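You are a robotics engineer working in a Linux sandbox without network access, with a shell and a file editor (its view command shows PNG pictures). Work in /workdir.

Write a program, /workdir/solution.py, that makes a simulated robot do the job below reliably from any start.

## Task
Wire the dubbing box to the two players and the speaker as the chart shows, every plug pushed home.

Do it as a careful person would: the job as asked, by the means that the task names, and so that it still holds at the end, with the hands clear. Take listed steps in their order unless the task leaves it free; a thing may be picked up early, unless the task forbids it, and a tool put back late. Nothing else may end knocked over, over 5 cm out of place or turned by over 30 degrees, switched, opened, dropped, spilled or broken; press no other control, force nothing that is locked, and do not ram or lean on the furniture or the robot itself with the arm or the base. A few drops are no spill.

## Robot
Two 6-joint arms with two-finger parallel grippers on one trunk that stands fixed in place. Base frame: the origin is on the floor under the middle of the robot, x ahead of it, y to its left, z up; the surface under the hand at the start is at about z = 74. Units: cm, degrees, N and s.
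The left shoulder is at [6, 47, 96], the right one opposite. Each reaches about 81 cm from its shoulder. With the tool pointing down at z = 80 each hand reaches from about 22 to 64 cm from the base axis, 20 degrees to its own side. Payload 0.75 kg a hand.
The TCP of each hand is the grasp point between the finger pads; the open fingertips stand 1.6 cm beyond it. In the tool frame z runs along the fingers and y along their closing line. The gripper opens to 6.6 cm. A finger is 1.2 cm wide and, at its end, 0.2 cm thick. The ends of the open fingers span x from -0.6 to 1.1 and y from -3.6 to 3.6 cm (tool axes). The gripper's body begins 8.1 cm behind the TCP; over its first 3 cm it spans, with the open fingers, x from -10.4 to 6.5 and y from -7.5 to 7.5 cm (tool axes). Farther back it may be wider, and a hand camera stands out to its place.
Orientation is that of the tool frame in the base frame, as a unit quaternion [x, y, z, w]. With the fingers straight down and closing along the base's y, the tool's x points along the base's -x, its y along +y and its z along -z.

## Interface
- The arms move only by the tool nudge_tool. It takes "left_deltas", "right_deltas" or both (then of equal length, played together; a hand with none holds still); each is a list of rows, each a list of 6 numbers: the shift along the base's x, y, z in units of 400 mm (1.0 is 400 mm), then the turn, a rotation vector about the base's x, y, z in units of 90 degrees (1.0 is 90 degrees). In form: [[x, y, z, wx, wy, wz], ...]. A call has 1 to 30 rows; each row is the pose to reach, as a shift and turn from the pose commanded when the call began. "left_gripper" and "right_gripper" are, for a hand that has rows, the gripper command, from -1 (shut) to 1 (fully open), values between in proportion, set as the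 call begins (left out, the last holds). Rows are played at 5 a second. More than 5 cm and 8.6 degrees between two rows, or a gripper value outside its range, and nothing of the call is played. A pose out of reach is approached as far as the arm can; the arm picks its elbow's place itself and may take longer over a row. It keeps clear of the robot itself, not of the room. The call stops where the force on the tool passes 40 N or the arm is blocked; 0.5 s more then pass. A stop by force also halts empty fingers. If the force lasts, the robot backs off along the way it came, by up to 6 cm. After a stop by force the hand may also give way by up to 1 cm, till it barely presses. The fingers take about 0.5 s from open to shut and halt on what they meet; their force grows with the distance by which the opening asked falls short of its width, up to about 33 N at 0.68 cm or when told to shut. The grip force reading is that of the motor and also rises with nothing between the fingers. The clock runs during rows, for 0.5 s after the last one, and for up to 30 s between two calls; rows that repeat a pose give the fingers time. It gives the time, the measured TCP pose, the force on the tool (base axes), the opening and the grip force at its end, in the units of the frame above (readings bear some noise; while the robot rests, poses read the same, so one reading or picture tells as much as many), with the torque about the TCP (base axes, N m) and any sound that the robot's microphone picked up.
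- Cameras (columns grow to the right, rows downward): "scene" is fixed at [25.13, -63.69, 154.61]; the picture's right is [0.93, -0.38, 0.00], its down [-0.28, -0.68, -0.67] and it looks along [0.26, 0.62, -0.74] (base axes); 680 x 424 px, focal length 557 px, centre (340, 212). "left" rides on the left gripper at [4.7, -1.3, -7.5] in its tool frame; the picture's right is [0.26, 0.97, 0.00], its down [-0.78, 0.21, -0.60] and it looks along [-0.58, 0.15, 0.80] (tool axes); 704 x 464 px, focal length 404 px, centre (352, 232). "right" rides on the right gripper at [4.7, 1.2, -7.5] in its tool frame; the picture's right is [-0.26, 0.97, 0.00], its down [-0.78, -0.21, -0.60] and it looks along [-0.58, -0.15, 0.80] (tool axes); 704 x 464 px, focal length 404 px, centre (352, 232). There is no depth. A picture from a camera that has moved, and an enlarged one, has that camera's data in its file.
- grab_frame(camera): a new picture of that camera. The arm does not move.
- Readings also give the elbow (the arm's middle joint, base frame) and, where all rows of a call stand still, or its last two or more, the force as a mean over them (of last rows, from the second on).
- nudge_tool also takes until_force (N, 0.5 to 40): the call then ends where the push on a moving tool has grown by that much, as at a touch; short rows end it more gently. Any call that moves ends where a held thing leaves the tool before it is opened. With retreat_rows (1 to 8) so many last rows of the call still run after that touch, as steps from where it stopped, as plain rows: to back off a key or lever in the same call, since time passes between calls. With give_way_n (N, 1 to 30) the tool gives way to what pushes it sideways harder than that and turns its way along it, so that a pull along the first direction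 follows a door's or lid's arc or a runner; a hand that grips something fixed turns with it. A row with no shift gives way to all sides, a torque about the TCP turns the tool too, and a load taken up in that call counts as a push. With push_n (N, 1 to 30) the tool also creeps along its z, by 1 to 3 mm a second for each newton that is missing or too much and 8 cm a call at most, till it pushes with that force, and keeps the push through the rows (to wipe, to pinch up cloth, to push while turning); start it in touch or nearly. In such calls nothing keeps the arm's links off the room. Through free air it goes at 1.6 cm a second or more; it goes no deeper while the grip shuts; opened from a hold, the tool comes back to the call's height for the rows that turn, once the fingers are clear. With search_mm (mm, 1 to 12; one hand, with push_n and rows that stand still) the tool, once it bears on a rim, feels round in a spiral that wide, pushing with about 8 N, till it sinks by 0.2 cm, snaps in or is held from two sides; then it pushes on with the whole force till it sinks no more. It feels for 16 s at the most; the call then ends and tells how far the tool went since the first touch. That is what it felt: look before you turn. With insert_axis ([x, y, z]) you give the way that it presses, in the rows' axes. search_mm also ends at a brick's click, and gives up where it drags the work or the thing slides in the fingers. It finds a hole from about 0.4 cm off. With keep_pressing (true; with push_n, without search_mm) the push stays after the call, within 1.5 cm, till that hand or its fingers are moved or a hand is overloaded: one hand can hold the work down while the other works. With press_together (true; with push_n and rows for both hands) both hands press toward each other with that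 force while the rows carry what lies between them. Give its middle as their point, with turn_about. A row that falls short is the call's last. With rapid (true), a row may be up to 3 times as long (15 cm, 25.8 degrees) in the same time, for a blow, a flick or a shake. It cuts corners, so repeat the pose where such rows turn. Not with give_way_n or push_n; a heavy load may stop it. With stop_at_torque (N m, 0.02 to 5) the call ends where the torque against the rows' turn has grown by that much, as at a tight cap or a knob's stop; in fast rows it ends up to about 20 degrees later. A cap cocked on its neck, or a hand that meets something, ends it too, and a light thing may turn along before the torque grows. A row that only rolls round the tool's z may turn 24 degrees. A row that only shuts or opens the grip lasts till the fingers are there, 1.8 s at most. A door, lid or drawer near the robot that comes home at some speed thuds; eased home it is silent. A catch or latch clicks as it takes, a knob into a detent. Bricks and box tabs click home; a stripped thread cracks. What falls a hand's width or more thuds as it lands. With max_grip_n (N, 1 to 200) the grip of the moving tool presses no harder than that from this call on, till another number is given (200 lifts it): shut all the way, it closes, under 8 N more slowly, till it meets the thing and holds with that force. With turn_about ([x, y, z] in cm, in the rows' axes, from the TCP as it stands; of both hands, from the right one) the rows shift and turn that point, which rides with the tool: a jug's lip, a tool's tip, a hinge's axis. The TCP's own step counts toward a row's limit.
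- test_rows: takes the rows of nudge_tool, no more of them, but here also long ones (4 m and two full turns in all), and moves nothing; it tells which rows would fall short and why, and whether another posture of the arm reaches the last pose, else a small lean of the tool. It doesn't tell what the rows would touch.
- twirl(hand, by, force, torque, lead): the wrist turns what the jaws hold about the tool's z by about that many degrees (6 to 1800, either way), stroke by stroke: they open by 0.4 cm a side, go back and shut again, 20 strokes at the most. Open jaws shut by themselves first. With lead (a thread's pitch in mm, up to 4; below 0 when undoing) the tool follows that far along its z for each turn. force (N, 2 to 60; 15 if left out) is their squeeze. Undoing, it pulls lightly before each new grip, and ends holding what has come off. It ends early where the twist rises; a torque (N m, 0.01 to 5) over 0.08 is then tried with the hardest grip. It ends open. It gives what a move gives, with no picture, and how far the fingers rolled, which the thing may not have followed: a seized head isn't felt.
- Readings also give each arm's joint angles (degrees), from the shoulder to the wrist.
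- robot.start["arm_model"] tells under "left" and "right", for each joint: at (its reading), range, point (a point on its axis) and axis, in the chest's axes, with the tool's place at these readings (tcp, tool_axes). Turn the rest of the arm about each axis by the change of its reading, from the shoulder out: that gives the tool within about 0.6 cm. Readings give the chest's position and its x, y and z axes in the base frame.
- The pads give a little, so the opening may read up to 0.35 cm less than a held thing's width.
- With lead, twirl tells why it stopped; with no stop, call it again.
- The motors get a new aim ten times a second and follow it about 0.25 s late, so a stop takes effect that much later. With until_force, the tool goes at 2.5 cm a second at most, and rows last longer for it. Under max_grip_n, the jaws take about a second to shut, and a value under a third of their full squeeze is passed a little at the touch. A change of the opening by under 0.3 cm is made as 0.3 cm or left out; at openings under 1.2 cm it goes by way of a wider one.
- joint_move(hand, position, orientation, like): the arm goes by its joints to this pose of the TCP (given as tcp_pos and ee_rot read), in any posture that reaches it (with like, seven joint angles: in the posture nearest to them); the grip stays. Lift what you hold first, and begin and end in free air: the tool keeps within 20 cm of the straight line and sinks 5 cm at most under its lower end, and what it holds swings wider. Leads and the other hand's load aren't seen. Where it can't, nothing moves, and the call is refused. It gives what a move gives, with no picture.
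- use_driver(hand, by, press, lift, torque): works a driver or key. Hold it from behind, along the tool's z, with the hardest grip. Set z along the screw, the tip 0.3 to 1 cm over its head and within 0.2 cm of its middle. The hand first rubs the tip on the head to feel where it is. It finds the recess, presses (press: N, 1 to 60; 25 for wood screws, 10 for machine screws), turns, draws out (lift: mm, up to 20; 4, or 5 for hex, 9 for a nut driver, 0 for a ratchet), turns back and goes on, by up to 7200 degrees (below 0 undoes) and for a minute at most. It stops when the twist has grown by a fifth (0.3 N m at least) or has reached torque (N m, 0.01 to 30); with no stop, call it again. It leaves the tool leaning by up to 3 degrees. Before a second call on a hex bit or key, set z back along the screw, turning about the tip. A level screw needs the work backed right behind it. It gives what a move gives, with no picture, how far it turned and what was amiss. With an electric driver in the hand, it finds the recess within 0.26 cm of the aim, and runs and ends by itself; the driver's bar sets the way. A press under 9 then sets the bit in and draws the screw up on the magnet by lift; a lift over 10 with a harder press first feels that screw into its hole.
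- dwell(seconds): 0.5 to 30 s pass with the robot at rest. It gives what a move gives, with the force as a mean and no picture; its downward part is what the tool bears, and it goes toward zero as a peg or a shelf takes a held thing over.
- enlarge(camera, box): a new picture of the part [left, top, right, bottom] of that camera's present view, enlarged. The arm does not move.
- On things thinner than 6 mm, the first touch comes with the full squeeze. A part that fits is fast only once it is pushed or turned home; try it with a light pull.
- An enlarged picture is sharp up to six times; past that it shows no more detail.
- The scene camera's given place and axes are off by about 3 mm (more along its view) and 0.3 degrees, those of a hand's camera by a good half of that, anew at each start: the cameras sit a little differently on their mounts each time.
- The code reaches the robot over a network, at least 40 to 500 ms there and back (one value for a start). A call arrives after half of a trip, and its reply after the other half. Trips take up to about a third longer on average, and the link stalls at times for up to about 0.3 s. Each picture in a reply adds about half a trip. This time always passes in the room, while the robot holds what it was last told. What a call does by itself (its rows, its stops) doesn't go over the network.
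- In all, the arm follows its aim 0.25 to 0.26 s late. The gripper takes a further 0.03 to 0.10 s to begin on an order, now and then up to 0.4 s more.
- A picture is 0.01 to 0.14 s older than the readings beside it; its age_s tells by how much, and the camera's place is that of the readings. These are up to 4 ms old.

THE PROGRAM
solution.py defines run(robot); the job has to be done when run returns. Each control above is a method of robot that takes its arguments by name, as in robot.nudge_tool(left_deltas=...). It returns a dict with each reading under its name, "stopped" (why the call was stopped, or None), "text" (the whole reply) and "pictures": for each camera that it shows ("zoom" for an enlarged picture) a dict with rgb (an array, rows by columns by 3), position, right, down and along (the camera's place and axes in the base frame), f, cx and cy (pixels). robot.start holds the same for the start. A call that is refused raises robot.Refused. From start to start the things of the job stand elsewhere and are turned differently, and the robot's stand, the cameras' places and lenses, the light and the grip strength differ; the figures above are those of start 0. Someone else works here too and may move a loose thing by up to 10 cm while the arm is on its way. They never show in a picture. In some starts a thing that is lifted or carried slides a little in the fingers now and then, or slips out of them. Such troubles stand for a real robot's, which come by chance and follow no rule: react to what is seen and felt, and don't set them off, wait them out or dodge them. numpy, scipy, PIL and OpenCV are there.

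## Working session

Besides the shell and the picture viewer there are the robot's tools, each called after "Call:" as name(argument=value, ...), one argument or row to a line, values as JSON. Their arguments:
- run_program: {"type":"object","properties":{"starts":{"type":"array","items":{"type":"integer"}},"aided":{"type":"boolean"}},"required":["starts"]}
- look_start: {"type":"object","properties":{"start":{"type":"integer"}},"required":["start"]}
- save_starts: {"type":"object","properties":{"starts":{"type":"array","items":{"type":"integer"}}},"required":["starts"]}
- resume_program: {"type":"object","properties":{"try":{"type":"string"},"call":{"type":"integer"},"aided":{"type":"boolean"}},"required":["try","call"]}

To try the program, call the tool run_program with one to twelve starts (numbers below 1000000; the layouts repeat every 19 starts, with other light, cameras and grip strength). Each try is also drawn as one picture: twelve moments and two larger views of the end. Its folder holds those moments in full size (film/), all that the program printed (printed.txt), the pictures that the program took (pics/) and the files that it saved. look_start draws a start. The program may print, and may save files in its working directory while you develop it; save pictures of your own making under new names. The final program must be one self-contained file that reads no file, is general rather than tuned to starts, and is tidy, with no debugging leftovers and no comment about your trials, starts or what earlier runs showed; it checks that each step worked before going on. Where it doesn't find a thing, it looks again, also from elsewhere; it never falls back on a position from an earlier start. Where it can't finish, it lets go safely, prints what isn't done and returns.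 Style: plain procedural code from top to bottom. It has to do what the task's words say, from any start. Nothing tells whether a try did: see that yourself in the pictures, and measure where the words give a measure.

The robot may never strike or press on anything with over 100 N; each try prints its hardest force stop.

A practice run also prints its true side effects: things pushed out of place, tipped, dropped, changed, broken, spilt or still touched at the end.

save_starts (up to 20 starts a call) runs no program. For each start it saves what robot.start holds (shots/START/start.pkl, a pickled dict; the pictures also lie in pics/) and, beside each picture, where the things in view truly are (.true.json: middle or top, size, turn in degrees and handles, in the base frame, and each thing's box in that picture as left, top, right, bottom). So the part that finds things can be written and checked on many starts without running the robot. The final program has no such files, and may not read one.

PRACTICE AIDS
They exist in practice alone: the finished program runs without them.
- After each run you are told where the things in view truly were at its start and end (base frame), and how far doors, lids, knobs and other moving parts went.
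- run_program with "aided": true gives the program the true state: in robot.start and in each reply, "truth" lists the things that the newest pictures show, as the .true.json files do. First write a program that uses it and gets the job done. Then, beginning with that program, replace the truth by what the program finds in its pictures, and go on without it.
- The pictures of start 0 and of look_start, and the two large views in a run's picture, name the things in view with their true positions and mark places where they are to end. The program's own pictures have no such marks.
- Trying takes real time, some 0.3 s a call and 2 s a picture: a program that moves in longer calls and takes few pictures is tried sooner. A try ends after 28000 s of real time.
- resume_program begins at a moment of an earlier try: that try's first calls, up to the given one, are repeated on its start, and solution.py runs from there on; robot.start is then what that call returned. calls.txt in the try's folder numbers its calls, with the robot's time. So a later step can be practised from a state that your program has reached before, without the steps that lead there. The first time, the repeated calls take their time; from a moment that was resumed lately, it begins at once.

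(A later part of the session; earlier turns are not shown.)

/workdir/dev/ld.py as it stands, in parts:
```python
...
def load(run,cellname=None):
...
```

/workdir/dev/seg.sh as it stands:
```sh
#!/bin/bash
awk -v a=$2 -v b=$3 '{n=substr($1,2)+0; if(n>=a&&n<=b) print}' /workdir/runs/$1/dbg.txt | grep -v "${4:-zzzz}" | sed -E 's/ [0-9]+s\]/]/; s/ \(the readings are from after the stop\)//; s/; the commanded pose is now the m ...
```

Call:
run_program(
  starts=[100,102,105,106,107,110,111,113],
  aided=true,
)

```text
start 100: the program ran to its end; ended at 2281 s after 1432 calls; force stops 3, the hardest at 50 N; side effects: none; picture: runs/022_start100/film.png
truly, at the start (base frame, cm): green lead middle [31.0, 16.4, 74.3]; green plug middle [24.1, 36.8, 74.6], turned 14.0 degrees; green plug middle [28.0, 37.7, 74.6], turned 14.0 degrees; white lead middle [23.8, -19.2, 74.3]; white plug middle [26.1, -5.5, 74.6], turned -16.0 degrees; white plug middle [29.9, -6.6, 74.6], turned -16.0 degrees; red lead middle [42.9, -15.7, 74.4]; red plug middle [42.9, -6.1, 74.8], turned -7.0 degrees; red plug middle [47.0, -7.1, 74.6], turned -13.0 degrees; yellow lead middle [47.5, -23.2, 74.5]; yellow plug middle [43.2, -13.6, 74.7], turned 21.0 degrees; yellow plug middle [48.7, -14.0, 74.6], turned 6.0 degrees; blue lead middle [40.9, 17.2, 74.4]; blue plug middle [40.5, 31.4, 74.6], turned -6.0 degrees; blue plug middle [44.6, 31.0, 74.6], turned -6.0 degrees; orange lead middle [34.6, 9.0, 74.3]
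truly, at the end (base frame, cm): green lead middle [44.1, 8.6, 75.4]; green plug middle [54.9, -6.3, 78.2], turned 92.0 degrees; green plug middle [54.3, 30.4, 78.2], turned -84.0 degrees; white lead middle [43.1, 8.3, 75.6]; white plug middle [54.8, -2.2, 78.2], turned -87.0 degrees; red lead middle [46.4, 4.4, 76.2]; red plug middle [54.9, 9.6, 78.2], turned -90.0 degrees; red plug middle [54.9, 1.8, 78.2], turned -90.0 degrees; yellow lead middle [48.0, -25.8, 76.1]; yellow plug middle [54.7, -27.9, 78.2], turned -93.0 degrees; yellow plug middle [55.0, -18.3, 78.2], turned -89.0 degrees; blue lead middle [42.7, -26.7, 75.5]; blue plug middle [55.0, -14.2, 78.2], turned -89.0 degrees; blue plug middle [54.5, -32.4, 78.2], turned 87.0 degrees; orange lead middle [44.5, -12.7, 75.7]; orange plug middle [54.2, -36.9, 78.2], turned -93.0 degrees
All twelve plugs are home.

start 102: the program ran to its end; ended at 1606 s after 1083 calls; force stops 5, the hardest at 49 N; side effects: none; picture: runs/022_start102/film.png
truly, at the start (base frame, cm): green lead middle [27.7, 7.9, 74.3]; green plug middle [24.8, 29.1, 74.6], turned 4.0 degrees; green plug middle [28.8, 29.4, 74.6], turned 4.0 degrees; white lead middle [37.9, -39.6, 74.4]; white plug middle [28.1, -29.5, 74.6], turned 35.0 degrees; white plug middle [31.8, -27.1, 75.0], turned 57.0 degrees; red lead middle [42.8, -35.1, 74.6]; red plug middle [42.8, -25.5, 74.6], turned -13.0 degrees; red plug middle [46.7, -26.4, 74.6], turned -13.0 degrees; yellow lead middle [34.0, -24.1, 74.3]; yellow plug middle [32.6, -14.4, 74.6], turned -3.0 degrees; yellow plug middle [36.5, -14.7, 74.6], turned -3.0 degrees; blue lead middle [49.1, 23.1, 74.3]; blue plug middle [43.3, 36.1, 74.6], turned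 17.0 degrees; orange lead middle [31.2, 21.3, 74.4]; orange plug middle [33.8, 40.2, 74.6], turned -12.0 degrees
truly, at the end (base frame, cm): green lead middle [41.1, 10.0, 75.3]; green plug middle [54.9, -6.4, 78.2], turned -90.0 degrees; green plug middle [54.6, 29.0, 78.2], turned 97.0 degrees; white lead middle [42.3, 6.2, 75.7]; white plug middle [55.0, -2.4, 78.2], turned 87.0 degrees; white plug middle [54.8, 13.9, 78.2], turned -88.0 degrees; red lead middle [46.4, 4.3, 76.1]; red plug middle [54.9, 9.4, 78.2], turned -89.0 degrees; red plug middle [55.0, 1.6, 78.2], turned -89.0 degrees; yellow lead middle [48.4, -26.0, 76.2]; yellow plug middle [54.9, -28.0, 78.2], turned -88.0 degrees; yellow plug middle [54.9, -18.4, 78.2], turned -89.0 degrees; blue lead middle [42.3, -25.3, 75.2]; blue plug middle [54.8, -14.4, 78.2], turned -89.0 degrees; blue plug middle [55.0, -32.5, 78.2], turned -90.0 degrees; orange lead middle [44.1, -26.1, 75.6]
All twelve plugs are home.

start 105: the program ran to its end; ended at 7433 s after 4413 calls; force stops 80, the hardest at 62 N; side effects: copy deck was pushed out of place; picture: runs/022_start105/film.png
truly, at the start (base frame, cm): green lead middle [28.6, 5.8, 74.3]; green plug middle [26.5, 27.2, 74.6], turned 2.0 degrees; green plug middle [30.5, 27.2, 74.6], turned 2.0 degrees; white lead middle [41.2, -30.1, 74.3]; white plug middle [36.9, -16.7, 74.6], turned 9.0 degrees; white plug middle [40.9, -16.2, 74.6], turned 9.0 degrees; red lead middle [44.3, -37.7, 75.1]; red plug middle [44.2, -28.2, 74.7], turned -16.0 degrees; red plug middle [48.0, -29.1, 74.6], turned -12.0 degrees; yellow lead middle [36.6, -45.9, 74.4]; yellow plug middle [34.4, -36.3, 74.9], turned 8.0 degrees; yellow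 plug middle [38.7, -36.5, 74.6], turned -5.0 degrees; blue lead middle [43.2, 10.8, 74.3]; blue plug middle [42.3, 25.1, 74.6], turned -7.0 degrees; blue plug middle [46.3, 24.7, 74.6], turned -7.0 degrees; orange lead middle [34.3, 12.9, 74.4]
truly, at the end (base frame, cm): green lead middle [40.9, 3.5, 75.5]; green plug middle [42.6, -2.1, 75.2], turned 56.0 degrees; white lead middle [42.0, -15.3, 75.7]; white plug middle [54.5, -9.4, 78.2], turned -89.0 degrees; white plug middle [39.3, -22.5, 74.7], turned -42.0 degrees; red lead middle [47.4, -8.2, 76.3]; red plug middle [54.9, -5.4, 78.2], turned -88.0 degrees; red plug middle [50.5, -3.5, 78.4], turned 164.0 degrees; yellow lead middle [46.8, -33.5, 76.0]; yellow plug middle [54.8, -25.4, 78.2], turned 91.0 degrees; yellow plug middle [54.9, -40.6, 78.2], turned -90.0 degrees; blue lead middle [46.9, -28.7, 75.8]; blue plug middle [54.5, -45.1, 78.2], turned -90.0 degrees; blue plug middle [55.0, -21.4, 78.2], turned -89.0 degrees; orange lead middle [29.2, -9.9, 67.8]; orange plug middle [54.9, -17.4, 78.2], turned -90.0 degrees
Not done: red lead in tape RIGHT, white lead in tape LEFT, white lead in port 2, blue lead in video LEFT, orange lead in video RIGHT, green lead in port 3

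start 106: the program ran to its end; ended at 671 s after 1284 calls; force stops 1, the hardest at 42 N; side effects: copy white lead is still touched; picture: runs/022_start106/film.png
truly, at the start (base frame, cm): green lead middle [31.4, 4.9, 74.3]; green plug middle [27.5, 26.1, 74.6], turned 6.0 degrees; green plug middle [31.5, 26.4, 74.6], turned 6.0 degrees; white lead middle [39.5, -25.7, 74.4]; white plug middle [30.3, -15.1, 74.6], turned 32.0 degrees; white plug middle [33.9, -13.1, 75.0], turned 35.0 degrees; red lead middle [47.1, -21.4, 74.7]; red plug middle [46.6, -11.9, 74.6], turned -12.0 degrees; red plug middle [50.5, -12.7, 74.6], turned -11.0 degrees; yellow lead middle [46.1, -29.1, 74.4]; yellow plug middle [41.9, -20.3, 74.7], turned 17.0 degrees; yellow plug middle [46.1, -19.4, 74.7], turned 17.0 degrees; blue lead middle [44.8, 11.2, 74.3]; blue plug middle [47.3, 25.1, 74.7], turned -21.0 degrees; blue plug middle [51.1, 24.1, 74.6], turned -15.0 degrees; orange lead middle [46.1, 18.7, 74.4]
truly, at the end (base frame, cm): green lead middle [31.4, 4.9, 74.3]; green plug middle [27.5, 26.1, 74.7], turned 6.0 degrees; green plug middle [31.5, 26.4, 74.7], turned 6.0 degrees; white lead middle [31.7, -2.3, 74.7]; white plug middle [47.1, -1.0, 74.9], turned 107.0 degrees; white plug middle [31.4, -6.5, 74.7], turned 175.0 degrees; red lead middle [48.4, 3.6, 76.2]; red plug middle [54.5, -3.0, 78.2], turned -94.0 degrees; red plug middle [54.9, 4.4, 78.2], turned -87.0 degrees; yellow lead middle [49.9, -30.6, 78.3]; yellow plug middle [54.2, -33.6, 78.2], turned 92.0 degrees; yellow plug middle [53.1, -22.9, 78.2], turned -93.0 degrees; blue lead middle [44.8, 11.2, 74.3]; blue plug middle [47.3, 25.1, 74.7], turned -19.0 degrees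; blue plug middle [51.1, 24.1, 74.7], turned -15.0 degrees; orange lead middle [46.1, 18.7, 74.4]
Not done: white lead in tape LEFT, white lead in port 2, blue lead in video LEFT, blue lead in port 5, orange lead in video RIGHT, orange lead in port 4, green lead in speaker INPUT, green lead in port 3

start 107: the program ran to its end; ended at 1496 s after 914 calls; force stops 2, the hardest at 48 N; side effects: none; picture: runs/022_start107/film.png
truly, at the start (base frame, cm): green lead middle [28.5, 0.2, 74.3]; green plug middle [24.0, 21.3, 74.6], turned 7.0 degrees; green plug middle [28.0, 21.7, 74.6], turned 7.0 degrees; white lead middle [27.7, -29.6, 74.4]; white plug middle [26.5, -15.8, 74.6], turned -2.0 degrees; white plug middle [30.5, -15.9, 74.7], turned -6.0 degrees; red lead middle [50.2, -45.1, 74.5]; red plug middle [45.9, -36.5, 74.8], turned 20.0 degrees; red plug middle [49.8, -35.7, 74.6], turned 11.0 degrees; yellow lead middle [42.7, -26.6, 74.4]; yellow plug middle [41.0, -17.0, 74.8], turned 5.0 degrees; yellow plug middle [45.3, -17.2, 74.6], turned -5.0 degrees; blue lead middle [41.6, 11.8, 74.3]; blue plug middle [43.9, 25.9, 74.6], turned -17.0 degrees; blue plug middle [47.7, 24.8, 74.6], turned -17.0 degrees; orange lead middle [33.0, 10.4, 74.3]
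truly, at the end (base frame, cm): green lead middle [42.2, -5.8, 76.2]; green plug middle [54.9, -16.4, 78.2], turned -101.0 degrees; green plug middle [54.5, 19.9, 78.2], turned 111.0 degrees; white lead middle [44.9, -3.3, 76.2]; white plug middle [55.0, 4.0, 78.2], turned -90.0 degrees; white plug middle [55.0, -12.4, 78.2], turned -90.0 degrees; red lead middle [52.5, -2.0, 76.1]; red plug middle [54.9, -8.4, 78.2], turned -90.0 degrees; red plug middle [54.9, -0.5, 78.2], turned -91.0 degrees; yellow lead middle [48.8, -35.7, 76.1]; yellow plug middle [54.8, -37.9, 78.2], turned -90.0 degrees; yellow plug middle [54.9, -28.4, 78.2], turned -90.0 degrees; blue lead middle [42.5, -35.6, 75.2]; blue plug middle [54.9, -24.4, 78.2], turned -87.0 degrees; blue plug middle [54.9, -42.4, 78.2], turned 89.0 degrees; orange lead middle [42.8, -25.5, 76.5]
All twelve plugs are home.

start 110: the program ran to its end; ended at 1583 s after 884 calls; force stops 0; side effects: none; picture: runs/022_start110/film.png
truly, at the start (base frame, cm): green lead middle [26.0, 10.1, 74.4]; green plug middle [20.7, 30.9, 74.6], turned 10.0 degrees; green plug middle [24.6, 31.6, 74.6], turned 10.0 degrees; white lead middle [42.4, -25.0, 74.4]; white plug middle [36.1, -12.7, 74.6], turned 20.0 degrees; white plug middle [39.9, -11.3, 74.6], turned 20.0 degrees; red lead middle [43.3, -36.0, 74.8]; red plug middle [38.4, -27.8, 74.6], turned 16.0 degrees; red plug middle [42.3, -26.7, 74.6], turned 16.0 degrees; yellow lead middle [32.1, -40.5, 74.4]; yellow plug middle [29.6, -31.0, 74.8], turned 10.0 degrees; yellow plug middle [33.9, -30.9, 74.6], turned 0.0 degrees; blue lead middle [44.2, 9.9, 74.3]; blue plug middle [43.7, 24.1, 74.6], turned -5.0 degrees; blue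 plug middle [47.7, 23.7, 74.6], turned -6.0 degrees; orange lead middle [28.7, 13.4, 74.3]
truly, at the end (base frame, cm): green lead middle [35.7, 6.2, 75.1]; green plug middle [49.9, -11.4, 78.2], turned -88.0 degrees; white lead middle [38.8, 0.9, 75.5]; white plug middle [49.9, -7.3, 78.2], turned -89.0 degrees; red lead middle [44.9, 4.5, 76.2]; red plug middle [49.8, -3.3, 78.2], turned -90.0 degrees; yellow lead middle [45.3, -32.1, 76.5]; yellow plug middle [49.9, -33.5, 78.2], turned -91.0 degrees; yellow plug middle [49.9, -23.3, 78.2], turned -90.0 degrees; blue lead middle [37.4, -30.8, 75.2]; blue plug middle [49.9, -19.3, 78.2], turned 90.0 degrees; blue plug middle [49.9, -38.0, 78.2], turned -88.0 degrees; orange lead middle [39.1, -33.4, 76.2]; orange plug middle [49.8, -42.5, 78.2], turned 90.0 degrees; orange plug middle [49.9, -15.3, 78.2], turned -90.0 degrees; video player middle [59.5, -43.6, 79.3], turned -90.0 degrees
All twelve plugs are home.

start 111: the program ran to its end; ended at 1240 s after 849 calls; force stops 0; side effects: none; picture: runs/022_start111/film.png
truly, at the start (base frame, cm): green lead middle [38.9, 1.5, 74.3]; green plug middle [26.2, 18.9, 74.9], turned -4.0 degrees; green plug middle [30.1, 21.0, 74.6], turned 31.0 degrees; white lead middle [28.5, -30.8, 74.3]; white plug middle [30.8, -17.1, 74.6], turned -16.0 degrees; white plug middle [34.6, -18.3, 74.6], turned -16.0 degrees; red lead middle [50.9, -42.7, 74.5]; red plug middle [45.2, -35.0, 74.9], turned 33.0 degrees; red plug middle [49.0, -33.5, 74.6], turned 20.0 degrees; yellow lead middle [41.8, -34.5, 74.4]; yellow plug middle [40.5, -24.8, 74.8], turned 3.0 degrees; yellow plug middle [44.7, -25.2, 74.6], turned -7.0 degrees;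 blue lead middle [44.0, 12.3, 74.4]; blue plug middle [42.9, 26.6, 74.6], turned -3.0 degrees; blue plug middle [47.1, 26.3, 74.6], turned -3.0 degrees; orange lead middle [27.1, 13.6, 74.3]
truly, at the end (base frame, cm): green lead middle [41.0, -5.8, 75.7]; green plug middle [54.9, -16.5, 78.2], turned 90.0 degrees; green plug middle [54.9, 19.3, 78.2], turned 91.0 degrees; white lead middle [45.6, -0.8, 75.8]; white plug middle [54.9, 4.0, 78.2], turned -92.0 degrees; white plug middle [55.0, -12.5, 78.2], turned -90.0 degrees; red lead middle [48.3, -2.2, 76.3]; red plug middle [55.0, -8.5, 78.2], turned -90.0 degrees; red plug middle [54.9, -0.5, 78.2], turned -90.0 degrees; yellow lead middle [49.1, -36.1, 76.4]; yellow plug middle [54.9, -38.0, 78.2], turned -90.0 degrees; yellow plug middle [54.9, -28.5, 78.2], turned -90.0 degrees; blue lead middle [45.1, -36.7, 75.6]; blue plug middle [55.0, -24.5, 78.2], turned -89.0 degrees; blue plug middle [54.9, -42.5, 78.2], turned 90.0 degrees; orange lead middle [45.3, -26.4, 75.3]
All twelve plugs are home.

start 113: the program ran to its end; ended at 1746 s after 1229 calls; force stops 4, the hardest at 59 N; side effects: copy speaker was pushed out of place; picture: runs/022_start113/film.png
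truly, at the start (base frame, cm): green lead middle [22.0, 2.1, 71.7]; green plug middle [23.4, 22.7, 74.6], turned -14.0 degrees; green plug middle [27.6, 22.0, 74.6], turned -10.0 degrees; white lead middle [23.6, -44.2, 74.3]; white plug middle [25.3, -30.4, 74.6], turned -14.0 degrees; white plug middle [29.2, -31.4, 74.6], turned -14.0 degrees; red lead middle [48.9, -26.6, 74.5]; red plug middle [42.3, -19.7, 74.8], turned 37.0 degrees; red plug middle [45.8, -17.7, 74.6], turned 29.0 degrees; yellow lead middle [36.7, -31.9, 74.4]; yellow plug middle [31.1, -23.8, 74.8], turned 31.0 degrees; yellow plug middle [35.2, -22.3, 74.6], turned 19.0 degrees; blue lead middle [46.2, 14.4, 74.3]; blue plug middle [44.9, 28.6, 74.6], turned -2.0 degrees; orange lead middle [35.3, 12.2, 74.3]; orange plug middle [35.2, 31.3, 74.6], turned -4.0 degrees
truly, at the end (base frame, cm): green lead middle [36.2, -12.8, 75.3]; green plug middle [54.9, -16.4, 78.2], turned -88.0 degrees; green plug middle [43.3, 1.7, 78.2], turned -25.0 degrees; white lead middle [42.3, -5.2, 75.3]; white plug middle [55.0, 3.2, 78.2], turned 90.0 degrees; white plug middle [54.9, -12.4, 78.2], turned -90.0 degrees; red lead middle [48.8, -2.6, 76.4]; red plug middle [54.9, -8.5, 78.2], turned -90.0 degrees; red plug middle [54.9, -1.3, 78.2], turned -90.0 degrees; yellow lead middle [52.2, -37.2, 76.2]; yellow plug middle [54.9, -37.9, 78.2], turned -90.0 degrees; yellow plug middle [55.0, -28.5, 78.2], turned -90.0 degrees; blue lead middle [45.7, -38.5, 75.4]; blue plug middle [54.9, -24.4, 78.2], turned -90.0 degrees; blue plug middle [54.9, -42.4, 78.2], turned 90.0 degrees; orange lead middle [44.9, -27.7, 75.9]
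All twelve plugs are home.
```

```bash
cd /workdir; python3 dev/brief.py 022 | cut -c1-1500
```

```text
022_start100 | 67 red R 1.56 in3 116!! right ['stopped in row 3 (right hand): the arm was blocked; the com s- F137 s- s* | 166 red R>L 3.04 lay | 183 red L 1.06 in2 s* | 245 yel R 1.45 278:UNIT 2 moved [0.3 -0. 0.] 0.0 in8 s* | 298 yel R 1.22 in9 s* | 358 whi R 2.71 in4* | 394 whi L 2.02 bad2.2 | 403 whi L 10.1 cant lay left411 LOST | 418 whi L 1.82 in1 s* | 474 blu L>R 3.04 lay | 493 blu R 1.07 in7 s* | 550 blu R 1.51 in10 s* | 600 ora L>R 3.05 lay | 621 ora R 1.2 in6 s- s* | 704 ora L>R 3.1 lay 712!! left ['heard: thud, thud'] [33.09 4.87 118.28] | 722 ora R 1.47 in11 s* | 774 gre L 2.18 in0* look22@847 follow towT look18@908 follow towT look20@973 || ROUND973(1) 984:UNIT 2 moved [-1.15 0.5 0.73] 0.0 987:UNIT 2 moved [0.83 -0.19 -0.18] 0.0 look26@1055 follow towT | 1082 gre L>R 3.4 lay | 1100 gre R 1.09 in5 s- || ROUND1155(1) 1166:UNIT 2 moved [-0.9 0.25 0.74] 0.0 1169:UNIT 2 moved [1.01 -0.21 -0.26] 0.0 s- s- s- s- || ROUND1272(1) 1283:UNIT 2 moved [-1. 0.2 0.74] 0.0 1286:UNIT 2 moved [0.93 -0.24 -0.2] 0.0 F1302 s- s- s- F1368 s- || ROUND1384(1) 1395:UNIT 2 moved [-0.95 0.24 0.72] 0.0 1398:UNIT 2 moved [0.94 -0.21 -0.2] 0.0 s* 1432 2281s END [] cpu 45.59
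022_start102 | 47 red R 1.95 in3 s* | 101 red L 2.43 in2 s* | 156 yel R 1.3 in8 s- s* | 232 yel R 1.13 in9 s- s* | 304 whi R 2.93 in4(2) s- s- s- F420 s- | 430 whi L 4.93 in1 s- F507 s- s* | 530 blu L>R 3.61 lay | 549 blu R 1.13 in7(1)* | 599 blu R 1.36 in10 s- s* | 676 ora L>R 3.04 lay | 702 ora R 1.05 in6* | 741 ora L>R 3.04 lay | 759 ora R 2.12 in11 s* | 813 gre L 1.97 848:UNIT 0 moved [0.74 0.08 0.] 0.0 in0 852:UNIT 0 moved [0.85 0.45 -0.19] 0.0 874:UNIT 0 moved [0.06 0. 0.] 0.0 s- 879:UNIT 0 moved [1.28 -1.14 -0.21] 0.0 s* | 904 gre L>R 4.08 lay | 922 gre R 2.46 F970 in5(1) s- F1015 s- F1039 s* || ROUND1043(1) s* 1083 1606s END [] cpu 26.85
022_start107 | 53 red R 1.29 in3 s* | 105 red R 5.17 in2(1) s* | 176 yel R 1.0 in8 s* | 227 yel R 1.23 in9* | 261 whi R 2.02 in4(2) F340 s- F362 s- s* | 394 whi L 2.01 in1 s* | 446 blu L>R 3.05 lay | 466 blu R 1.15 in7(2) s* | 550 blu R 4.83 in10 s* | 609 ora L>R 3.04 lay | 634 ora R 1.1 in6 s* | 695 ora L>R 3.04 lay | 713 ora R 1.93 in11 s* | 763 gre L 2.11 805:UNIT 0 moved [0.81 0.28 0.] 0.0 in0(1) 809:UNIT 0 moved [0.65 0.57 -0.16] 0.0 s* | 838 gre R 1.94 870:UNIT 2 moved [0.44 0. 0.] 0.0 in5 s* || ROUND887(0) 890:UNIT 0 moved [0.45 -0.72 -0.16] 0.0 899:UNIT 2 moved [-0.98 0.16 0.66] 0.0 901:UNIT 2 moved [0.74 -0.1 -0.09] 0.0 914 1496s END [] cpu 25.4
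022_start110 | 45 red R 1.22 in3 s* | 97 red L 1.37 in2 s- s* | 177 yel R 1.08 in8* | 211 yel R 1.16 239:UNIT 3 moved [0.04 0. 0.] 0.0 in9* | 245 whi R 1.05 in4(1) s* | 308 whi R>L 3.05 lay | 326 whi L 1.15 in1 s* | 380 blu L>R 3.82 lay | 398 blu R 1.11 in7 s- s* | 471 blu R 3.27 in10 s* | 522 ora L>R 3.04 lay | 545 ora R 1.15 in6 s- s* | 622 ora R 7.11 bad0.23 look11@652 | 655 ora R 4.23 cant lay | 673 ora R 2.04 704:UNIT 3 moved [0.43 0.01 0.] 0.0 in11 s* | 728 gre L 3.16 in0 s* | 783 gre L>R 9.36 lay | 802 gre R 1.07 834:UNIT 2 moved [0.44 0. 0.] 0.0 in5 s* || ROUND857(0) 868:UNIT 2 moved [-1.2 0.44 0.52] 0.0 871:UNIT 2 moved [0.86 -0.18 0.07] 0.0 884 1583s END [] cpu 26.75
022_start111 | 45 red R 1.42 in3 s* | 100 red L 3.01 in2 s* | 159 yel R 0.93 in8 s* | 216 yel R 1.19 in9 s* | 269 whi R 2.23 in4 302:UNIT 2 moved [-0.94 0.22 0.89] 0.0 s* | 319 whi R 2.96 in1(1) 382!! right ['stopped in row 3 (right hand): the arm was blocked; the com s- s* | 414 blu L>R 3.04 lay | 434 blu R 1.15 447:UNIT 2 moved [0.92 -0.14 0.05] 0.0 in7(1) s* | 486 blu R 1.49 in10 s* | 536 ora L>R 3.04 lay | 561 ora R 1.11 in6 s* look4@623 | 626 ora R 4.73 cant lay | 645 ora R 1.58 in11 s* | 696 gre L 1.9 in0 s* | 753 gre R 1.27 in5 s- s* || ROUND822(0) 849 1240s END [] cpu 24.01
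022_start113 | 53 red R 1.02 in3 s* | 105 red L 1.69 in2(3) s* | 205 yel R 1.12 in8 s* | 257 yel R 1.17 in9 s* | 312 whi R 1.98 in4(1) F374 s- 380:UNIT 2 moved [-0.7 0.13 0.79] 0.0 s* | 396 whi R 3.06 lay | 413 whi L 2.04 in1(1) s* | 482 blu L>R 3.63 lay | 500 blu R 1.14 in7(3) 574:UNIT 2 moved [0.96 -0.15 -0.08] 0.0 s- s* | 619 blu R 2.21 in10* | 653 ora L>R 3.04 lay | 678 ora R 1.12 in6 s* look5@737 look12@771 mirage773 mirage779 mirage787 mirage793 mirage801 mirage807 look28@864 follow towT 875!! right ['heard: pop'] [35.48 -21.23 77.13] | 881 ora R 1.61 in11* | 920 gre L 1.57 948:UNIT 0 moved [0.81 0.01 0.] 0.0 in0 952:UNIT 0 moved [0.89 0.22 -0.2] 0.0 973:UNIT 0 moved [1.07 -0.06 0.] 0.0 s* | 980 gre L>R 4.14 lay | 998 gre R 2.24 in5 s- s* || ROUND1066(0) 1069:UNIT 0 moved [0.49 -1.23 -0.28] 0.0 1078:UNIT 2 moved [-0.99 0.18 0.87] 0.0 1080:UNIT 2 moved [1.01 -0.19 -0.16] 0.0 unseen1082 look11@1114 | 1116 ora R 1.29 lay | 1138 ora R 3.03 in6 s- s* || ROUND1205(0) F1207 F1208 F1209 1214:UNIT 2 moved [-1.02 0.2 0.86] 0.0 1216:UNIT 2 moved [1.04 -0.19 -0.2] 0.0 1229 1746s END [] cpu 38.57
```

```bash
cd /workdir; for s in 105 106; do grep -n -m1 -B6 REFUSED runs/022_start$s/dbg.txt | cut -c1-420; grep -c REFUSED runs/022_start$s/dbg.txt; done; for s in 100 102 105 106 107 110 111 113; do stat -c '%y %n' runs/022_start$s/log.pkl | cut -c12-19,36-; done
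```

```text
134-[224 316s]     push 24.0 [0.03 0.31 0.12] [-28.5 -13.6 -2.1] 0.66
135-[225 317s]     push 27.0 [0.03 0.3 0.1] [-24.66 -5.2 -2.3] 0.68
136-[226 319s]     push 30.0 [0.05 0.29 0.04] [-32.56 -8.68 -1.3] 0.7
137-[227 320s]     push 33.0 [0.15 0.25 0.03] [-36.44 -15.07 -3.5] 0.68
138-[228 322s]     push 36.0 [0.15 0.03 -0.15] [-3.86 -2.09 -2.5] 0.66
139-[230 323s]   pressed False 0.16
226
250-[385 530s]     push 24.0 [0.12 0.01 0.2] [-25.1 -8.24 -3.8] 0.55
251-[386 531s]     push 27.0 [0.13 -0.03 0.31] [-27.69 -7.5 -3.9] 0.59
252-[387 533s]     push 30.0 [0.14 -0.03 0.41] [-28.1 -4.42 -5.] 0.62
253-[388 534s]     push 33.0 [0.18 -0.09 0.65] [-32.11 -6.53 -4.4] 0.66
254-[389 535s]     push 36.0 [0.27 -0.16 0.9] [-37.69 -11.01 -4.4] 0.7
255-[391 537s]   pressed False 0.22
892
20:16:18 runs/022_start100/log.pkl
19:52:37 runs/022_start102/log.pkl
23:37:01 runs/022_start105/log.pkl
19:24:52 runs/022_start106/log.pkl
19:47:20 runs/022_start107/log.pkl
19:54:16 runs/022_start110/log.pkl
19:43:21 runs/022_start111/log.pkl
19:54:06 runs/022_start113/log.pkl
```

```bash
cd /workdir && cat dev/calls.py; python3 dev/calls.py 022_start106 386 394 | cut -c1-260; python3 dev/calls.py 022_start105 227 233 | cut -c1-260
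```

```text
import sys; sys.path.insert(0,'/workdir/dev')
from sol import *
st,log=pickle.load(open('/workdir/runs/%s/log.pkl'%sys.argv[1],'rb'))
for n,name,kw,e in log:
    if int(sys.argv[2])<=n<=int(sys.argv[3]) and name=='nudge_tool':
        h='left' if 'left_deltas' in kw else 'right'; r=np.array(kw[h+'_deltas']); print(n,h[0],len(r),(r[-1]*[40,40,40,90,90,90]).round(1),e[h+'_tcp_pos'],'F',e[h+'_force'],'o',e[h+'_opening'],np.array(e[h+'_joint angles']).round().astype(int))
386 r 3 [ 0.5 -0.5  0.5 -3.5 -2.2  2.3] [50.84, -6.68, 79.32] F [-28.3, -4.7, -3.9] o 0.59 [ 51  54   0  61 -37  56  60]
387 r 3 [ 0.5 -0.4  0.5 -3.7 -2.5  2.2] [50.85, -6.73, 79.38] F [-28.4, -1.6, -5.0] o 0.62 [ 52  54   0  62 -41  56  59]
388 r 3 [ 0.5 -0.4  0.5 -4.4 -2.5  2.6] [50.88, -6.84, 79.58] F [-32.6, -3.3, -4.4] o 0.66 [ 53  54   0  63 -45  56  58]
389 r 3 [ 0.4 -0.4  0.6 -4.7 -2.4  2.5] [50.97, -6.97, 79.79] F [-38.6, -7.2, -4.4] o 0.7 [ 54  54   0  64 -50  57  57]
390 r 3 [-7.4  5.  -4.3  0.3  7.9  3.6] [42.97, -1.71, 75.94] F [-7.2, -9.6, 3.6] o 0.22 [ 62  58   0  62 -41  58  56]
392 r 2 [0. 0. 0. 0. 0. 0.] [43.43, -2.12, 76.03] F [-7.0, -10.4, 3.9] o 2.31 [ 61  58   0  62 -41  59  56]
227 r 3 [ 0.6 -0.4  0.4 -2.9 -2.2  1.6] [51.79, 0.3, 79.03] F [-36.0, -16.1, -3.5] o 0.68 [ 52  57   0  58 -36  38  54]
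228 r 3 [ 0.6 -0.5  0.4 -3.6 -2.4  2.3] [51.81, 0.09, 78.88] F [-3.8, -2.2, -2.5] o 0.66 [ 53  57   0  58 -38  39  52]
229 r 3 [-7.7  5.  -4.5 -1.1  7.9  4.2] [50.97, 0.76, 77.8] F [4.7, -18.0, 11.7] o 0.16 [ 53  60   0  54 -32  44  49]
231 r 2 [0. 0. 0. 0. 0. 0.] [47.72, 3.02, 76.44] F [6.0, -3.8, 3.8] o 2.16 [ 56  61   0  54 -31  44  49]
232 r 13 [ -8.5   2.1  11.1  20.8  53.4 -10.4] [41.36, 3.79, 85.26] F [-0.6, -14.7, -6.0] o 6.6 [46 54  0 48 31 68 33]
233 r 17 [-13.4 -44.9  15.5 -33.3 -12.2  -3.1] [33.69, -10.12, 87.32] F [-2.7, -3.9, -0.3] o 6.6 [45 29  0 88 21 68 29]
```

```bash
cd /workdir; cat dev/snap.py; python3 dev/snap.py 022 | cut -c1-420; python3 dev/snap.py 019 | cut -c1-420
```

```text
import sys,re,glob
for f in sorted(glob.glob('/workdir/runs/%s*/dbg.txt'%sys.argv[1])):
    o=[];sn=False;last=None;prev=None
    for l in open(f):
        if 'snap' in l: sn=True
        m=re.search(r' push (\S+) \[(.*?)\] \[(.*?)\]',l)
        if m:
            F=[float(x) for x in m[3].split()]
            if sn: o.append('%d(%d)'%(float(m[1]),sum(x*x for x in prev or F)**.5)); sn=False
            prev=F
        if 'HOME' in l or 'pressed' in l: sn=False; prev=None
    print(f.split('/')[-2],' '.join(o))
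022_start100 27(17) 27(21) 9(16) 36(30) 14(24) 36(32) 9(14) 36(29) 12(14) 8(17) 36(35)
022_start102 12(16) 12(18) 18(10) 12(11) 12(18) 17(27) 24(20) 8(24) 24(21) 36(35) 36(33) 12(23)
022_start105 27(23) 15(12) 36(34) 12(17) 15(13) 18(18)
022_start106 36(31) 36(35) 18(10) 14(8)
022_start107 12(17) 36(31) 15(9) 17(18) 21(14) 9(18) 21(21) 9(19) 12(14) 27(19) 9(11)
022_start110 12(22) 33(30) 14(11) 14(11) 12(20) 30(29) 12(16) 9(13) 9(16) 18(16) 24(19) 30(25)
022_start111 12(21) 30(16) 30(25) 21(14) 12(21) 33(17) 12(18) 9(19) 36(30) 15(11) 27(21) 15(9)
022_start113 18(16) 30(24) 18(18) 27(30) 9(26) 33(28) 24(19) 11(15) 12(20) 11(19) 33(30) 12(24) 9(16)
019_start14 18(21) 12(20) 14(16) 18(23) 18(25) 24(31) 14(17) 17(26) 15(18) 17(20) 15(17)
019_start17 21(20) 33(9) 15(21) 15(20) 8(14) 18(17) 11(17) 18(23) 18(28) 15(20) 14(21) 11(15)
019_start2 21(25) 27(33) 18(26) 11(18) 30(3) 21(20) 14(27) 15(18) 11(22) 17(27) 14(23) 18(20)
019_start3 12(20) 24(32) 18(22) 17(26) 12(18) 24(33) 18(23) 17(24) 15(19) 11(20) 21(16) 24(24)
019_start4 36(4) 14(28) 15(24) 21(26) 14(28) 24(33) 18(23) 12(24) 24(28) 11(18) 14(29) 33(8)
019_start9 11(15) 12(25) 14(18) 11(18) 12(19) 18(29) 15(21) 21(28) 15(22) 12(18) 11(21) 15(19)
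```

```bash
cd /workdir && W=130 dev/seg.sh 022_start102 330 425 'hover|enter' | head -75
```

```text
[330]   collar port 2 [0.06 0.12 -0.05] 1.0 roll 15.0 cost 0.86 [47. 63. 52. -15. 38. 61.]
[331]     hover [-1.06 -0.15 0.04]
[332]     hover [-0.93 -0.19 -0.24]
[333]     hover [-0.8 -0.13 -0.23]
[334]     hover [-0.55 -0.07 -0.24]
[335]     hover [-0.35 -0.07 -0.09]
[336]     enter 0 [0.09 0.01 -0.12] [-11.87 -11.64 2.]
[337]     enter 1 [0.11 0.02 -0.15] [-18.71 -17.21 7.3]
[338]     enter 3 [0.12 0.03 -0.19] [-21.9 -17.65 7.6]
[339]     enter 6 [0.12 0.02 -0.19] [-17.67 -11.2 6.4]
[343]   held [0.06 -0.13 1.56] lean 22.08 skew -0.0 match 1.0 open 1.16
[344]   collar port 2 [0.05 0.12 -0.02] 0.51 roll 15.0 cost 0.85 [47. 62. 56. -15. 36. 61.]
[345]     hover [-1.11 -0.13 -0.17]
[346]     hover [-1.03 0.05 -0.09]
[347]     hover [-0.78 -0.08 -0.08]
[348]     hover [-0.47 -0. -0.14]
[349]     hover [-0.24 0.03 -0.05]
[350]     enter 0 [-0.12 0.03 -0.09] [-14.73 -14.97 4.9]
[351]     enter 1 [-0.11 0.03 -0.1] [-9.24 -5.61 5.5]
[352]     enter 3 [-0.08 0.03 -0.08] [-10.03 -6.21 7.]
[353]     enter 6 [0.61 -0.02 0.03] [-2.52 1.97 0.9]
[354]     push 5.0 [0.04 0.01 -0.03] [-13.89 -9.66 1.4] 1.16
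[355]     push 8.0 [0.16 -0.05 -0.05] [-21.32 -16.04 5.1] 1.16
[356]     push 11.0 [0.2 -0.07 -0.06] [-3.85 4.36 -2.] 1.16
[357]     push 14.0 [0.2 -0.1 -0.03] [-12.88 -2.15 -2.9] 1.18
[358]     push 17.0 [0.19 -0.09 0.03] [-15.65 -4.68 -4.2] 1.18
[359]     push 20.0 [0.2 -0.08 0.06] [-18.86 -3.21 -3.3] 1.21
[360]   HOME right white 4 2 False [0.87 0.11 0.21]
[364]   inspect port 2 False empty [7] gap -0.4 match 0.9 rim 0.64 [-0.73 0.19 0.68] [0.95 0.08 0.29]
[366]   above 0.43 1.0 0.97 10.0 0.09
[368]   down [0.28 -0.14 0.21] -0.33 [-5.9 -7.3 1.3]
[369]   sleeve r [0.3 0.02 0.19] 0.34 0.43
[371]     push 9.0 [0. 0.03 0.03] [-13.13 -5.73 3.] 0.34
[372]     push 12.0 [-0.01 0.17 0.09] [-7.29 2.14 -2.6] 0.34
[373]     push 15.0 [-0.02 0.15 0.19] [-19.05 -8.7 -2.2] 0.34
[374]     push 18.0 [-0.02 0.13 0.22] [-11.68 3.56 -2.] 0.34
[375]     push 21.0 [-0.05 0.13 0.22] [-14.5 0.48 -3.8] 0.35
[376]     push 24.0 [-0.04 0.11 0.2] [-22.94 -7.37 -3.8] 0.37
[377]     push 27.0 [-0.04 0.1 0.19] [-21.01 -1.68 -4.] 0.38
[378]     push 30.0 [-0.02 0.03 0.23] [-25.02 -3.36 -4.6] 0.41
[379]     push 33.0 [-0.01 0.02 0.25] [-25.3 0.14 -5.6] 0.44
[380]     push 36.0 [0. -0.02 0.29] [-34.74 -8.01 -6.5] 0.46
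[382]   pressed False 0.47
[386]   inspect port 2 False empty [5] gap 0.38 match 1.0 rim 0.97 [-0.56 0.12 0.16] [1. 0.01 -0.02]
[388]   above 0.5 0.92 0.38 10.0 0.09
[390]   down [1.71 -0.78 1.11] -2.06 [-6. -7.9 3.6]
[391]   sleeve r [1.72 -0.26 1.01] 0.0 0.5
[391]   pressed False 0.0
[393]    way 2 0 3 0.72
[395]   inspect port 2 False empty [5] gap 0.33 match 1.0 rim 0.98 [-0.53 0.09 0.16] [1. 0.02 -0.01]
[397]   above 0.48 0.92 0.35 10.0 0.09
[399]   down [1.5 -0.81 1.16] -1.96 [-6. -9.6 5.5]
[400]   sleeve r [1.46 -0.2 0.99] 0.0 0.48
[400]   pressed False 0.0
[402]    way 2 0 3 0.24
[404]   inspect port 2 False empty [5] gap 0.38 match 0.98 rim 0.98 [-0.54 0.1 0.17] [1. 0.01 -0.03]
[406]   above 0.38 1.0 0.98 10.0 0.09
[408]   down [0.18 0.1 0.17] -0.21 [-7.2 -8.8 3.1]
[409]   sleeve r [0.13 0.2 0.17] 0.47 0.38
[411]     push 9.0 [0.02 0.03 -0.08] [-17.55 -11.32 2.9] 0.46
[412]     push 12.0 [0.04 0.03 0.02] [-15.84 -8.03 -0.7] 0.46
[413]     push 15.0 [0.04 0.02 0.08] [-7.68 4.03 -0.4] 0.46
[414]     push 18.0 [0.03 -0.01 0.08] [-14.9 -0.63 -2.6] 0.46
[415]     push 21.0 [0.01 -0.01 0.11] [-19.12 -4.01 -3.5] 0.48
[416]     push 24.0 [0.02 -0.04 0.11] [-20.31 -2.71 -2.6] 0.49
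[417]     push 27.0 [0.02 -0.03 0.1] [-26.64 -8.08 -4.4] 0.52
[418]     push 30.0 [0.03 -0.07 0.15] [-27.62 -4.98 -4.1] 0.53
[419]     push 33.0 [0.07 -0.12 0.26] [-28.41 -1.17 -4.1] 0.56
[420]    !! right ['stopped in row 3 (right hand): FORCE at 46 N'] [51.62 -2.93 79.14]
[420]     push 36.0 [-0.03 -0.17 0.01] [1. 0.9 -1.8] 0.59
[422]   pressed False 0.58
```

```bash
cd /workdir && cat > dev/slv.py <<'E'
import sys,re,glob
for f in sorted(glob.glob('/workdir/runs/%s*/dbg.txt'%sys.argv[1])):
    cur=None;name=''
    for l in open(f):
        m=re.search(r'inspect (.*) (True|False) empty',l)
        if m: name=m[1]
        m=re.search(r'above (\S+) (\S+) (\S+) (\S+)',l)
        if m: ab=m.groups()
        m=re.search(r'^\[(\d+).*sleeve (.) \[(.*?)\] (\S+)',l)
        if m: cur=[m[1],m[2],m[3],m[4],[],False]
        if cur:
            if 'snap' in l: cur[5]=True
            m=re.search(r' push (\S+) \[(.*?)\] \[(.*?)\] (\S+)',l)
            if m and not cur[5]: cur[4].append(m.groups())
            if 'pressed' in l:
                if (len(sys.argv)<3 or re.search(sys.argv[2],name)) and int(cur[0])<1400: print(f.split('/')[-2][9:],cur[0],cur[1],name[:9],'gap',ab[0],'rim',ab[2],'roll',ab[3][:-2],'o',cur[3],'SNAP' if cur[5] else '----',*(cur[4][-1] if cur[4] else ''),sep='|')
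                cur=None
E
python3 dev/slv.py 022 'port [123]' | cut -c1-130; echo; python3 dev/slv.py 019 'port [123]' | cut -c1-130 | head -24
```

```text
100|105|r|port 1|gap|0.5|rim|0.99|roll|20|o|0.62|----|36.0|-0.18 -0.08 0.06|4.18 4.22 -1.4|0.68
100|128|r|port 1|gap|0.43|rim|0.99|roll|20|o|0.56|----|30.0|0.28 -0.05 -0.22|5.42 6.91 -1.1|0.56
100|149|r|port 1|gap|0.28|rim|0.99|roll|20|o|0.6|SNAP|24.0|0.11 0. 0.16|-17.04 -1.43 -3.5|0.64
100|1139|r|port 3|gap|0.5|rim|0.99|roll|0|o|0.6|----|36.0|-0.1 -0.25 -0.14|-0.95 1.53 -2.7|0.56
100|1175|r|port 3|gap|0.73|rim|0.99|roll|0|o|0.6|----|36.0|0.02 -0.25 0.2|-35.63 -7.84 -7.4|0.56
100|1198|r|port 3|gap|0.65|rim|0.99|roll|0|o|0.66|----|36.0|-0.11 -0.06 0.19|-33.92 -5.68 -6.9|0.6
100|1222|r|port 3|gap|0.55|rim|0.99|roll|0|o|0.6|----|36.0|0. -0.06 0.23|-34.87 -6.11 -5.9|0.62
100|1245|r|port 3|gap|0.53|rim|0.99|roll|0|o|0.58|----|36.0|0.02 -0.12 0.11|-35.97 -5.03 -6.6|0.6
100|1291|r|port 3|gap|0.43|rim|0.99|roll|0|o|0.52|----|36.0|0. -0.16 -0.1|1.92 3.64 -0.4|0.56
100|1313|r|port 3|gap|0.4|rim|0.99|roll|0|o|0.6|----|36.0|-0.01 -0.09 0.1|-35.5 -6.74 -5.1|0.6
100|1335|r|port 3|gap|0.35|rim|0.99|roll|0|o|0.56|----|36.0|0.07 -0.21 0.01|-34.6 -3.07 -7.2|0.6
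100|1357|r|port 3|gap|0.28|rim|0.99|roll|0|o|0.54|----|36.0|-0. -0.11 -0.08|2.94 4.41 0.6|0.56
102|88|r|port 1|gap|0.4|rim|0.99|roll|20|o|0.47|SNAP|9.0|0.03 -0.08 0.04|-14.82 -7.97 1.7|0.47
102|369|r|port 2|gap|0.43|rim|0.97|roll|10|o|0.34|----|36.0|0. -0.02 0.29|-34.74 -8.01 -6.5|0.46
102|391|r|port 2|gap|0.5|rim|0.38|roll|10|o|0.0|----
102|400|r|port 2|gap|0.48|rim|0.35|roll|10|o|0.0|----
102|409|r|port 2|gap|0.38|rim|0.98|roll|10|o|0.47|----|36.0|-0.03 -0.17 0.01|1. 0.9 -1.8|0.59
102|981|r|port 3|gap|0.43|rim|0.99|roll|0|o|0.53|----|36.0|0.04 0.02 0.32|-36.82 -5.75 -6.2|0.66
102|1004|r|port 3|gap|0.38|rim|0.99|roll|0|o|0.49|----|36.0|0.12 -0.12 -0.07|1.93 1.77 -1.8|0.56
102|1027|r|port 3|gap|0.38|rim|0.99|roll|0|o|0.62|SNAP|33.0|0.03 0.01 0.07|-33.03 -5.69 -5.7|0.68
102|1060|r|port 2|gap|0.35|rim|0.97|roll|10|o|0.46|SNAP|9.0|0.09 0.09 -0.05|-19.43 -13.1 2.8|0.43
105|96|r|port 1|gap|0.5|rim|0.99|roll|0|o|0.6|----|36.0|-0.07 0.11 0.14|-35.03 -4.85 -5.7|0.7
105|118|r|port 1|gap|0.43|rim|0.99|roll|0|o|0.56|----|36.0|-0.08 0.1 -0.02|-4.32 -3.87 0.4|0.68
105|140|r|port 1|gap|0.35|rim|0.99|roll|0|o|0.6|----|36.0|-0.05 0.06 0.25|-36.01 -4.97 -5.3|0.72
105|162|r|port 1|gap|0.33|rim|0.99|roll|0|o|0.56|----|36.0|-0.04 -0.09 -0.05|-1.12 -1.18 -1.|0.64
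106|89|r|port 1|gap|0.53|rim|0.98|roll|5|o|0.59|----|36.0|0.03 -0.2 0.67|-31.41 -1.87 -6.9|0.73
106|111|r|port 1|gap|0.48|rim|0.98|roll|5|o|0.59|SNAP|33.0|0.19 -0.11 0.42|-30.41 -5.95 -5.1|0.73
106|334|r|port 2|gap|0.63|rim|0.97|roll|0|o|0.51|----|36.0|0.06 -0.13 0.76|-33. -5.4 -5.6|0.64
106|357|r|port 2|gap|0.55|rim|0.97|roll|0|o|0.48|----|30.0|-0.06 -0.11 0.14|-0.55 -0.56 -1.4|0.55
106|378|r|port 2|gap|0.53|rim|0.97|roll|0|o|0.51|----|36.0|0.27 -0.16 0.9|-37.69 -11.01 -4.4|0.7
107|92|r|port 1|gap|0.43|rim|0.98|roll|0|o|0.61|SNAP|9.0|0.14 0.09 -0.1|-15.4 -8.12 3.6|0.61
107|329|r|port 2|gap|0.45|rim|0.97|roll|0|o|0.53|----|36.0|-0.07 -0.09 0.|2.24 2.26 -1.3|0.61
107|351|r|port 2|gap|0.4|rim|0.97|roll|0|o|0.59|----|36.0|-0.05 -0.03 0.03|0.12 1.2 0.4|0.73
107|373|r|port 2|gap|0.4|rim|0.97|roll|0|o|0.63|SNAP|18.0|0.15 0. 0.04|-14.4 0.01 -2.6|0.61
107|880|r|port 3|gap|0.15|rim|0.98|roll|0|o|0.61|SNAP
110|84|r|port 1|gap|0.38|rim|0.99|roll|0|o|0.5|SNAP|9.0|0.08 -0.04 0.07|-18.03 -13.94 0.2|0.5
110|296|r|port 2|gap|0.38|rim|0.98|roll|0|o|0.43|SNAP|9.0|0.07 0. -0.03|-17.91 -10.45 1.8|0.43
110|843|r|port 3|gap|0.63|rim|0.99|roll|0|o|0.56|SNAP|27.0|0.29 -0.01 0.02|-25.11 -4.65 -4.8|0.61
111|87|r|port 1|gap|0.33|rim|0.99|roll|0|o|0.51|SNAP|9.0|0.16 -0.08 -0.02|-18.35 -11.93 2.|0.51
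111|307|r|port 2|gap|0.2|rim|0.99|roll|0|o|0.45|SNAP|9.0|0.02 -0.04 -0.03|-18.98 -9.25 3.|0.45
111|791|r|port 3|gap|0.5|rim|0.99|roll|0|o|0.63|----|36.0|0.2 -0.33 0.18|-34.77 -4.34 -6.2|0.72
111|813|r|port 3|gap|0.23|rim|0.99|roll|0|o|0.54|SNAP|12.0|0.07 -0.11 0.|-9.1 0.04 -2.6|0.54
113|90|r|port 1|gap|0.28|rim|0.97|roll|0|o|0.59|SNAP|15.0|0.09 0.02 0.01|-16.08 -4.43 -3.|0.59
113|363|r|port 2|gap|0.38|rim|0.96|roll|0|o|0.51|----|36.0|0.09 0.04 0.01|-1.13 -1.68 1.|0.57
113|385|r|port 2|gap|0.15|rim|0.96|roll|0|o|0.54|SNAP
113|1036|r|port 3|gap|0.35|rim|0.98|roll|0|o|0.57|----|36.0|0.16 0.06 0.07|-36.13 -4.35 -6.1|0.62
113|1058|r|port 3|gap|0.13|rim|0.98|roll|0|o|0.61|SNAP|9.0|0.02 -0.01 -0.03|-21.7 -9.97 3.7|0.61

14|91|r|port 1|gap|0.48|rim|0.99|roll|0|o|0.57|SNAP|15.0|0.13 0.04 0.05|-20.17 -7.02 1.7|0.57
14|300|r|port 2|gap|0.5|rim|0.99|roll|-5|o|0.61|SNAP|15.0|0.16 0.05 0.04|-23.96 -7.31 3.5|0.61
17|74|r|port 1|gap|0.35|rim|0.99|roll|10|o|0.57|SNAP|18.0|0.06 0.09 -0.03|-19.72 -4.93 3.3|0.59
2|102|r|port 1|gap|0.3|rim|0.98|roll|0|o|0.51|SNAP|18.0|0.12 0.32 0.02|-24.59 -5.63 0.8|0.51
2|316|r|port 2|gap|0.45|rim|0.97|roll|0|o|0.44|SNAP|27.0|0.1 0.33 0.01|-3.08 -2.4 0.8|0.51
3|89|r|port 1|gap|0.3|rim|0.98|roll|0|o|0.53|SNAP
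3|301|r|port 2|gap|0.35|rim|0.96|roll|0|o|0.49|SNAP
3|776|r|port 3|gap|0.5|rim|0.98|roll|0|o|0.53|SNAP|21.0|0.37 -0.02 0.13|-23.98 -3.74 1.8|0.53
4|88|r|port 1|gap|0.45|rim|1.0|roll|10|o|0.47|----|36.0|-0.02 0.2 -0.31|-4.65 -3.53 4.|0.49
4|109|r|port 1|gap|0.43|rim|0.99|roll|10|o|0.49|SNAP|33.0|-0.1 0.19 -0.25|-2.88 -1.34 3.5|0.52
9|234|r|port 2|gap|0.25|rim|0.98|roll|0|o|0.5|SNAP
```

```bash
cd /workdir; python3 - <<'E'
import pickle
for r,ns in (('022_start106',(389,390)),('022_start105',(228,))):
    st,log=pickle.load(open('/workdir/runs/%s/log.pkl'%r,'rb'))
    for n,name,kw,e in log:
        if n in ns: print(n,[l for l in e['text'].split('\n') if not l.startswith(('left','chest'))],e['stopped'])
    del log
E
```

```text
389 ['clock: 535.1', 'right_tcp_pos: [50.97, -6.97, 79.79]', 'right_ee_rot: [-0.186, 0.913, -0.169, 0.32]', 'right_force: [-38.6, -7.2, -4.4]', 'right_torque: [0.53, 0.75, -0.58]', 'right_opening: 0.7', 'right_grasp_force: 28.1', 'right_joint angles: [53.8, 54.3, 0.0, 63.9, -49.5, 56.7, 57.3]', 'right_elbow: [22.41, -24.5, 108.69]', "right joints allow a turn about the tool's z of: [110.0, -230.0]", 'stops so far: 2, the hardest at 42 N'] None
390 ['clock: 536.9', 'right_tcp_pos: [42.97, -1.71, 75.94]', 'right_ee_rot: [-0.229, 0.925, -0.141, 0.267]', 'right_force: [-7.2, -9.6, 3.6]', 'right_torque: [0.0, -0.06, -0.01]', 'right_opening: 0.22', 'right_grasp_force: 28.4', 'right_joint angles: [61.8, 57.5, 0.0, 62.2, -41.1, 58.2, 55.7]', 'right_elbow: [19.5, -21.93, 107.09]', "right joints allow a turn about the tool's z of: [120.0, -230.0]", 'stops so far: 2, the hardest at 42 N'] None
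228 ['clock: 321.9', 'right_tcp_pos: [51.81, 0.09, 78.88]', 'right_ee_rot: [-0.204, 0.921, 0.009, 0.331]', 'right_force: [-3.8, -2.2, -2.5]', 'right_torque: [0.22, 0.17, -0.32]', 'right_opening: 0.66', 'right_grasp_force: 29.4', 'right_joint angles: [52.6, 56.9, 0.0, 58.5, -37.9, 39.1, 52.1]', 'right_elbow: [23.32, -24.49, 107.39]', "right joints allow a turn about the tool's z of: [120.0, -220.0]", 'stops so far: 2, the hardest at 48 N'] None
```

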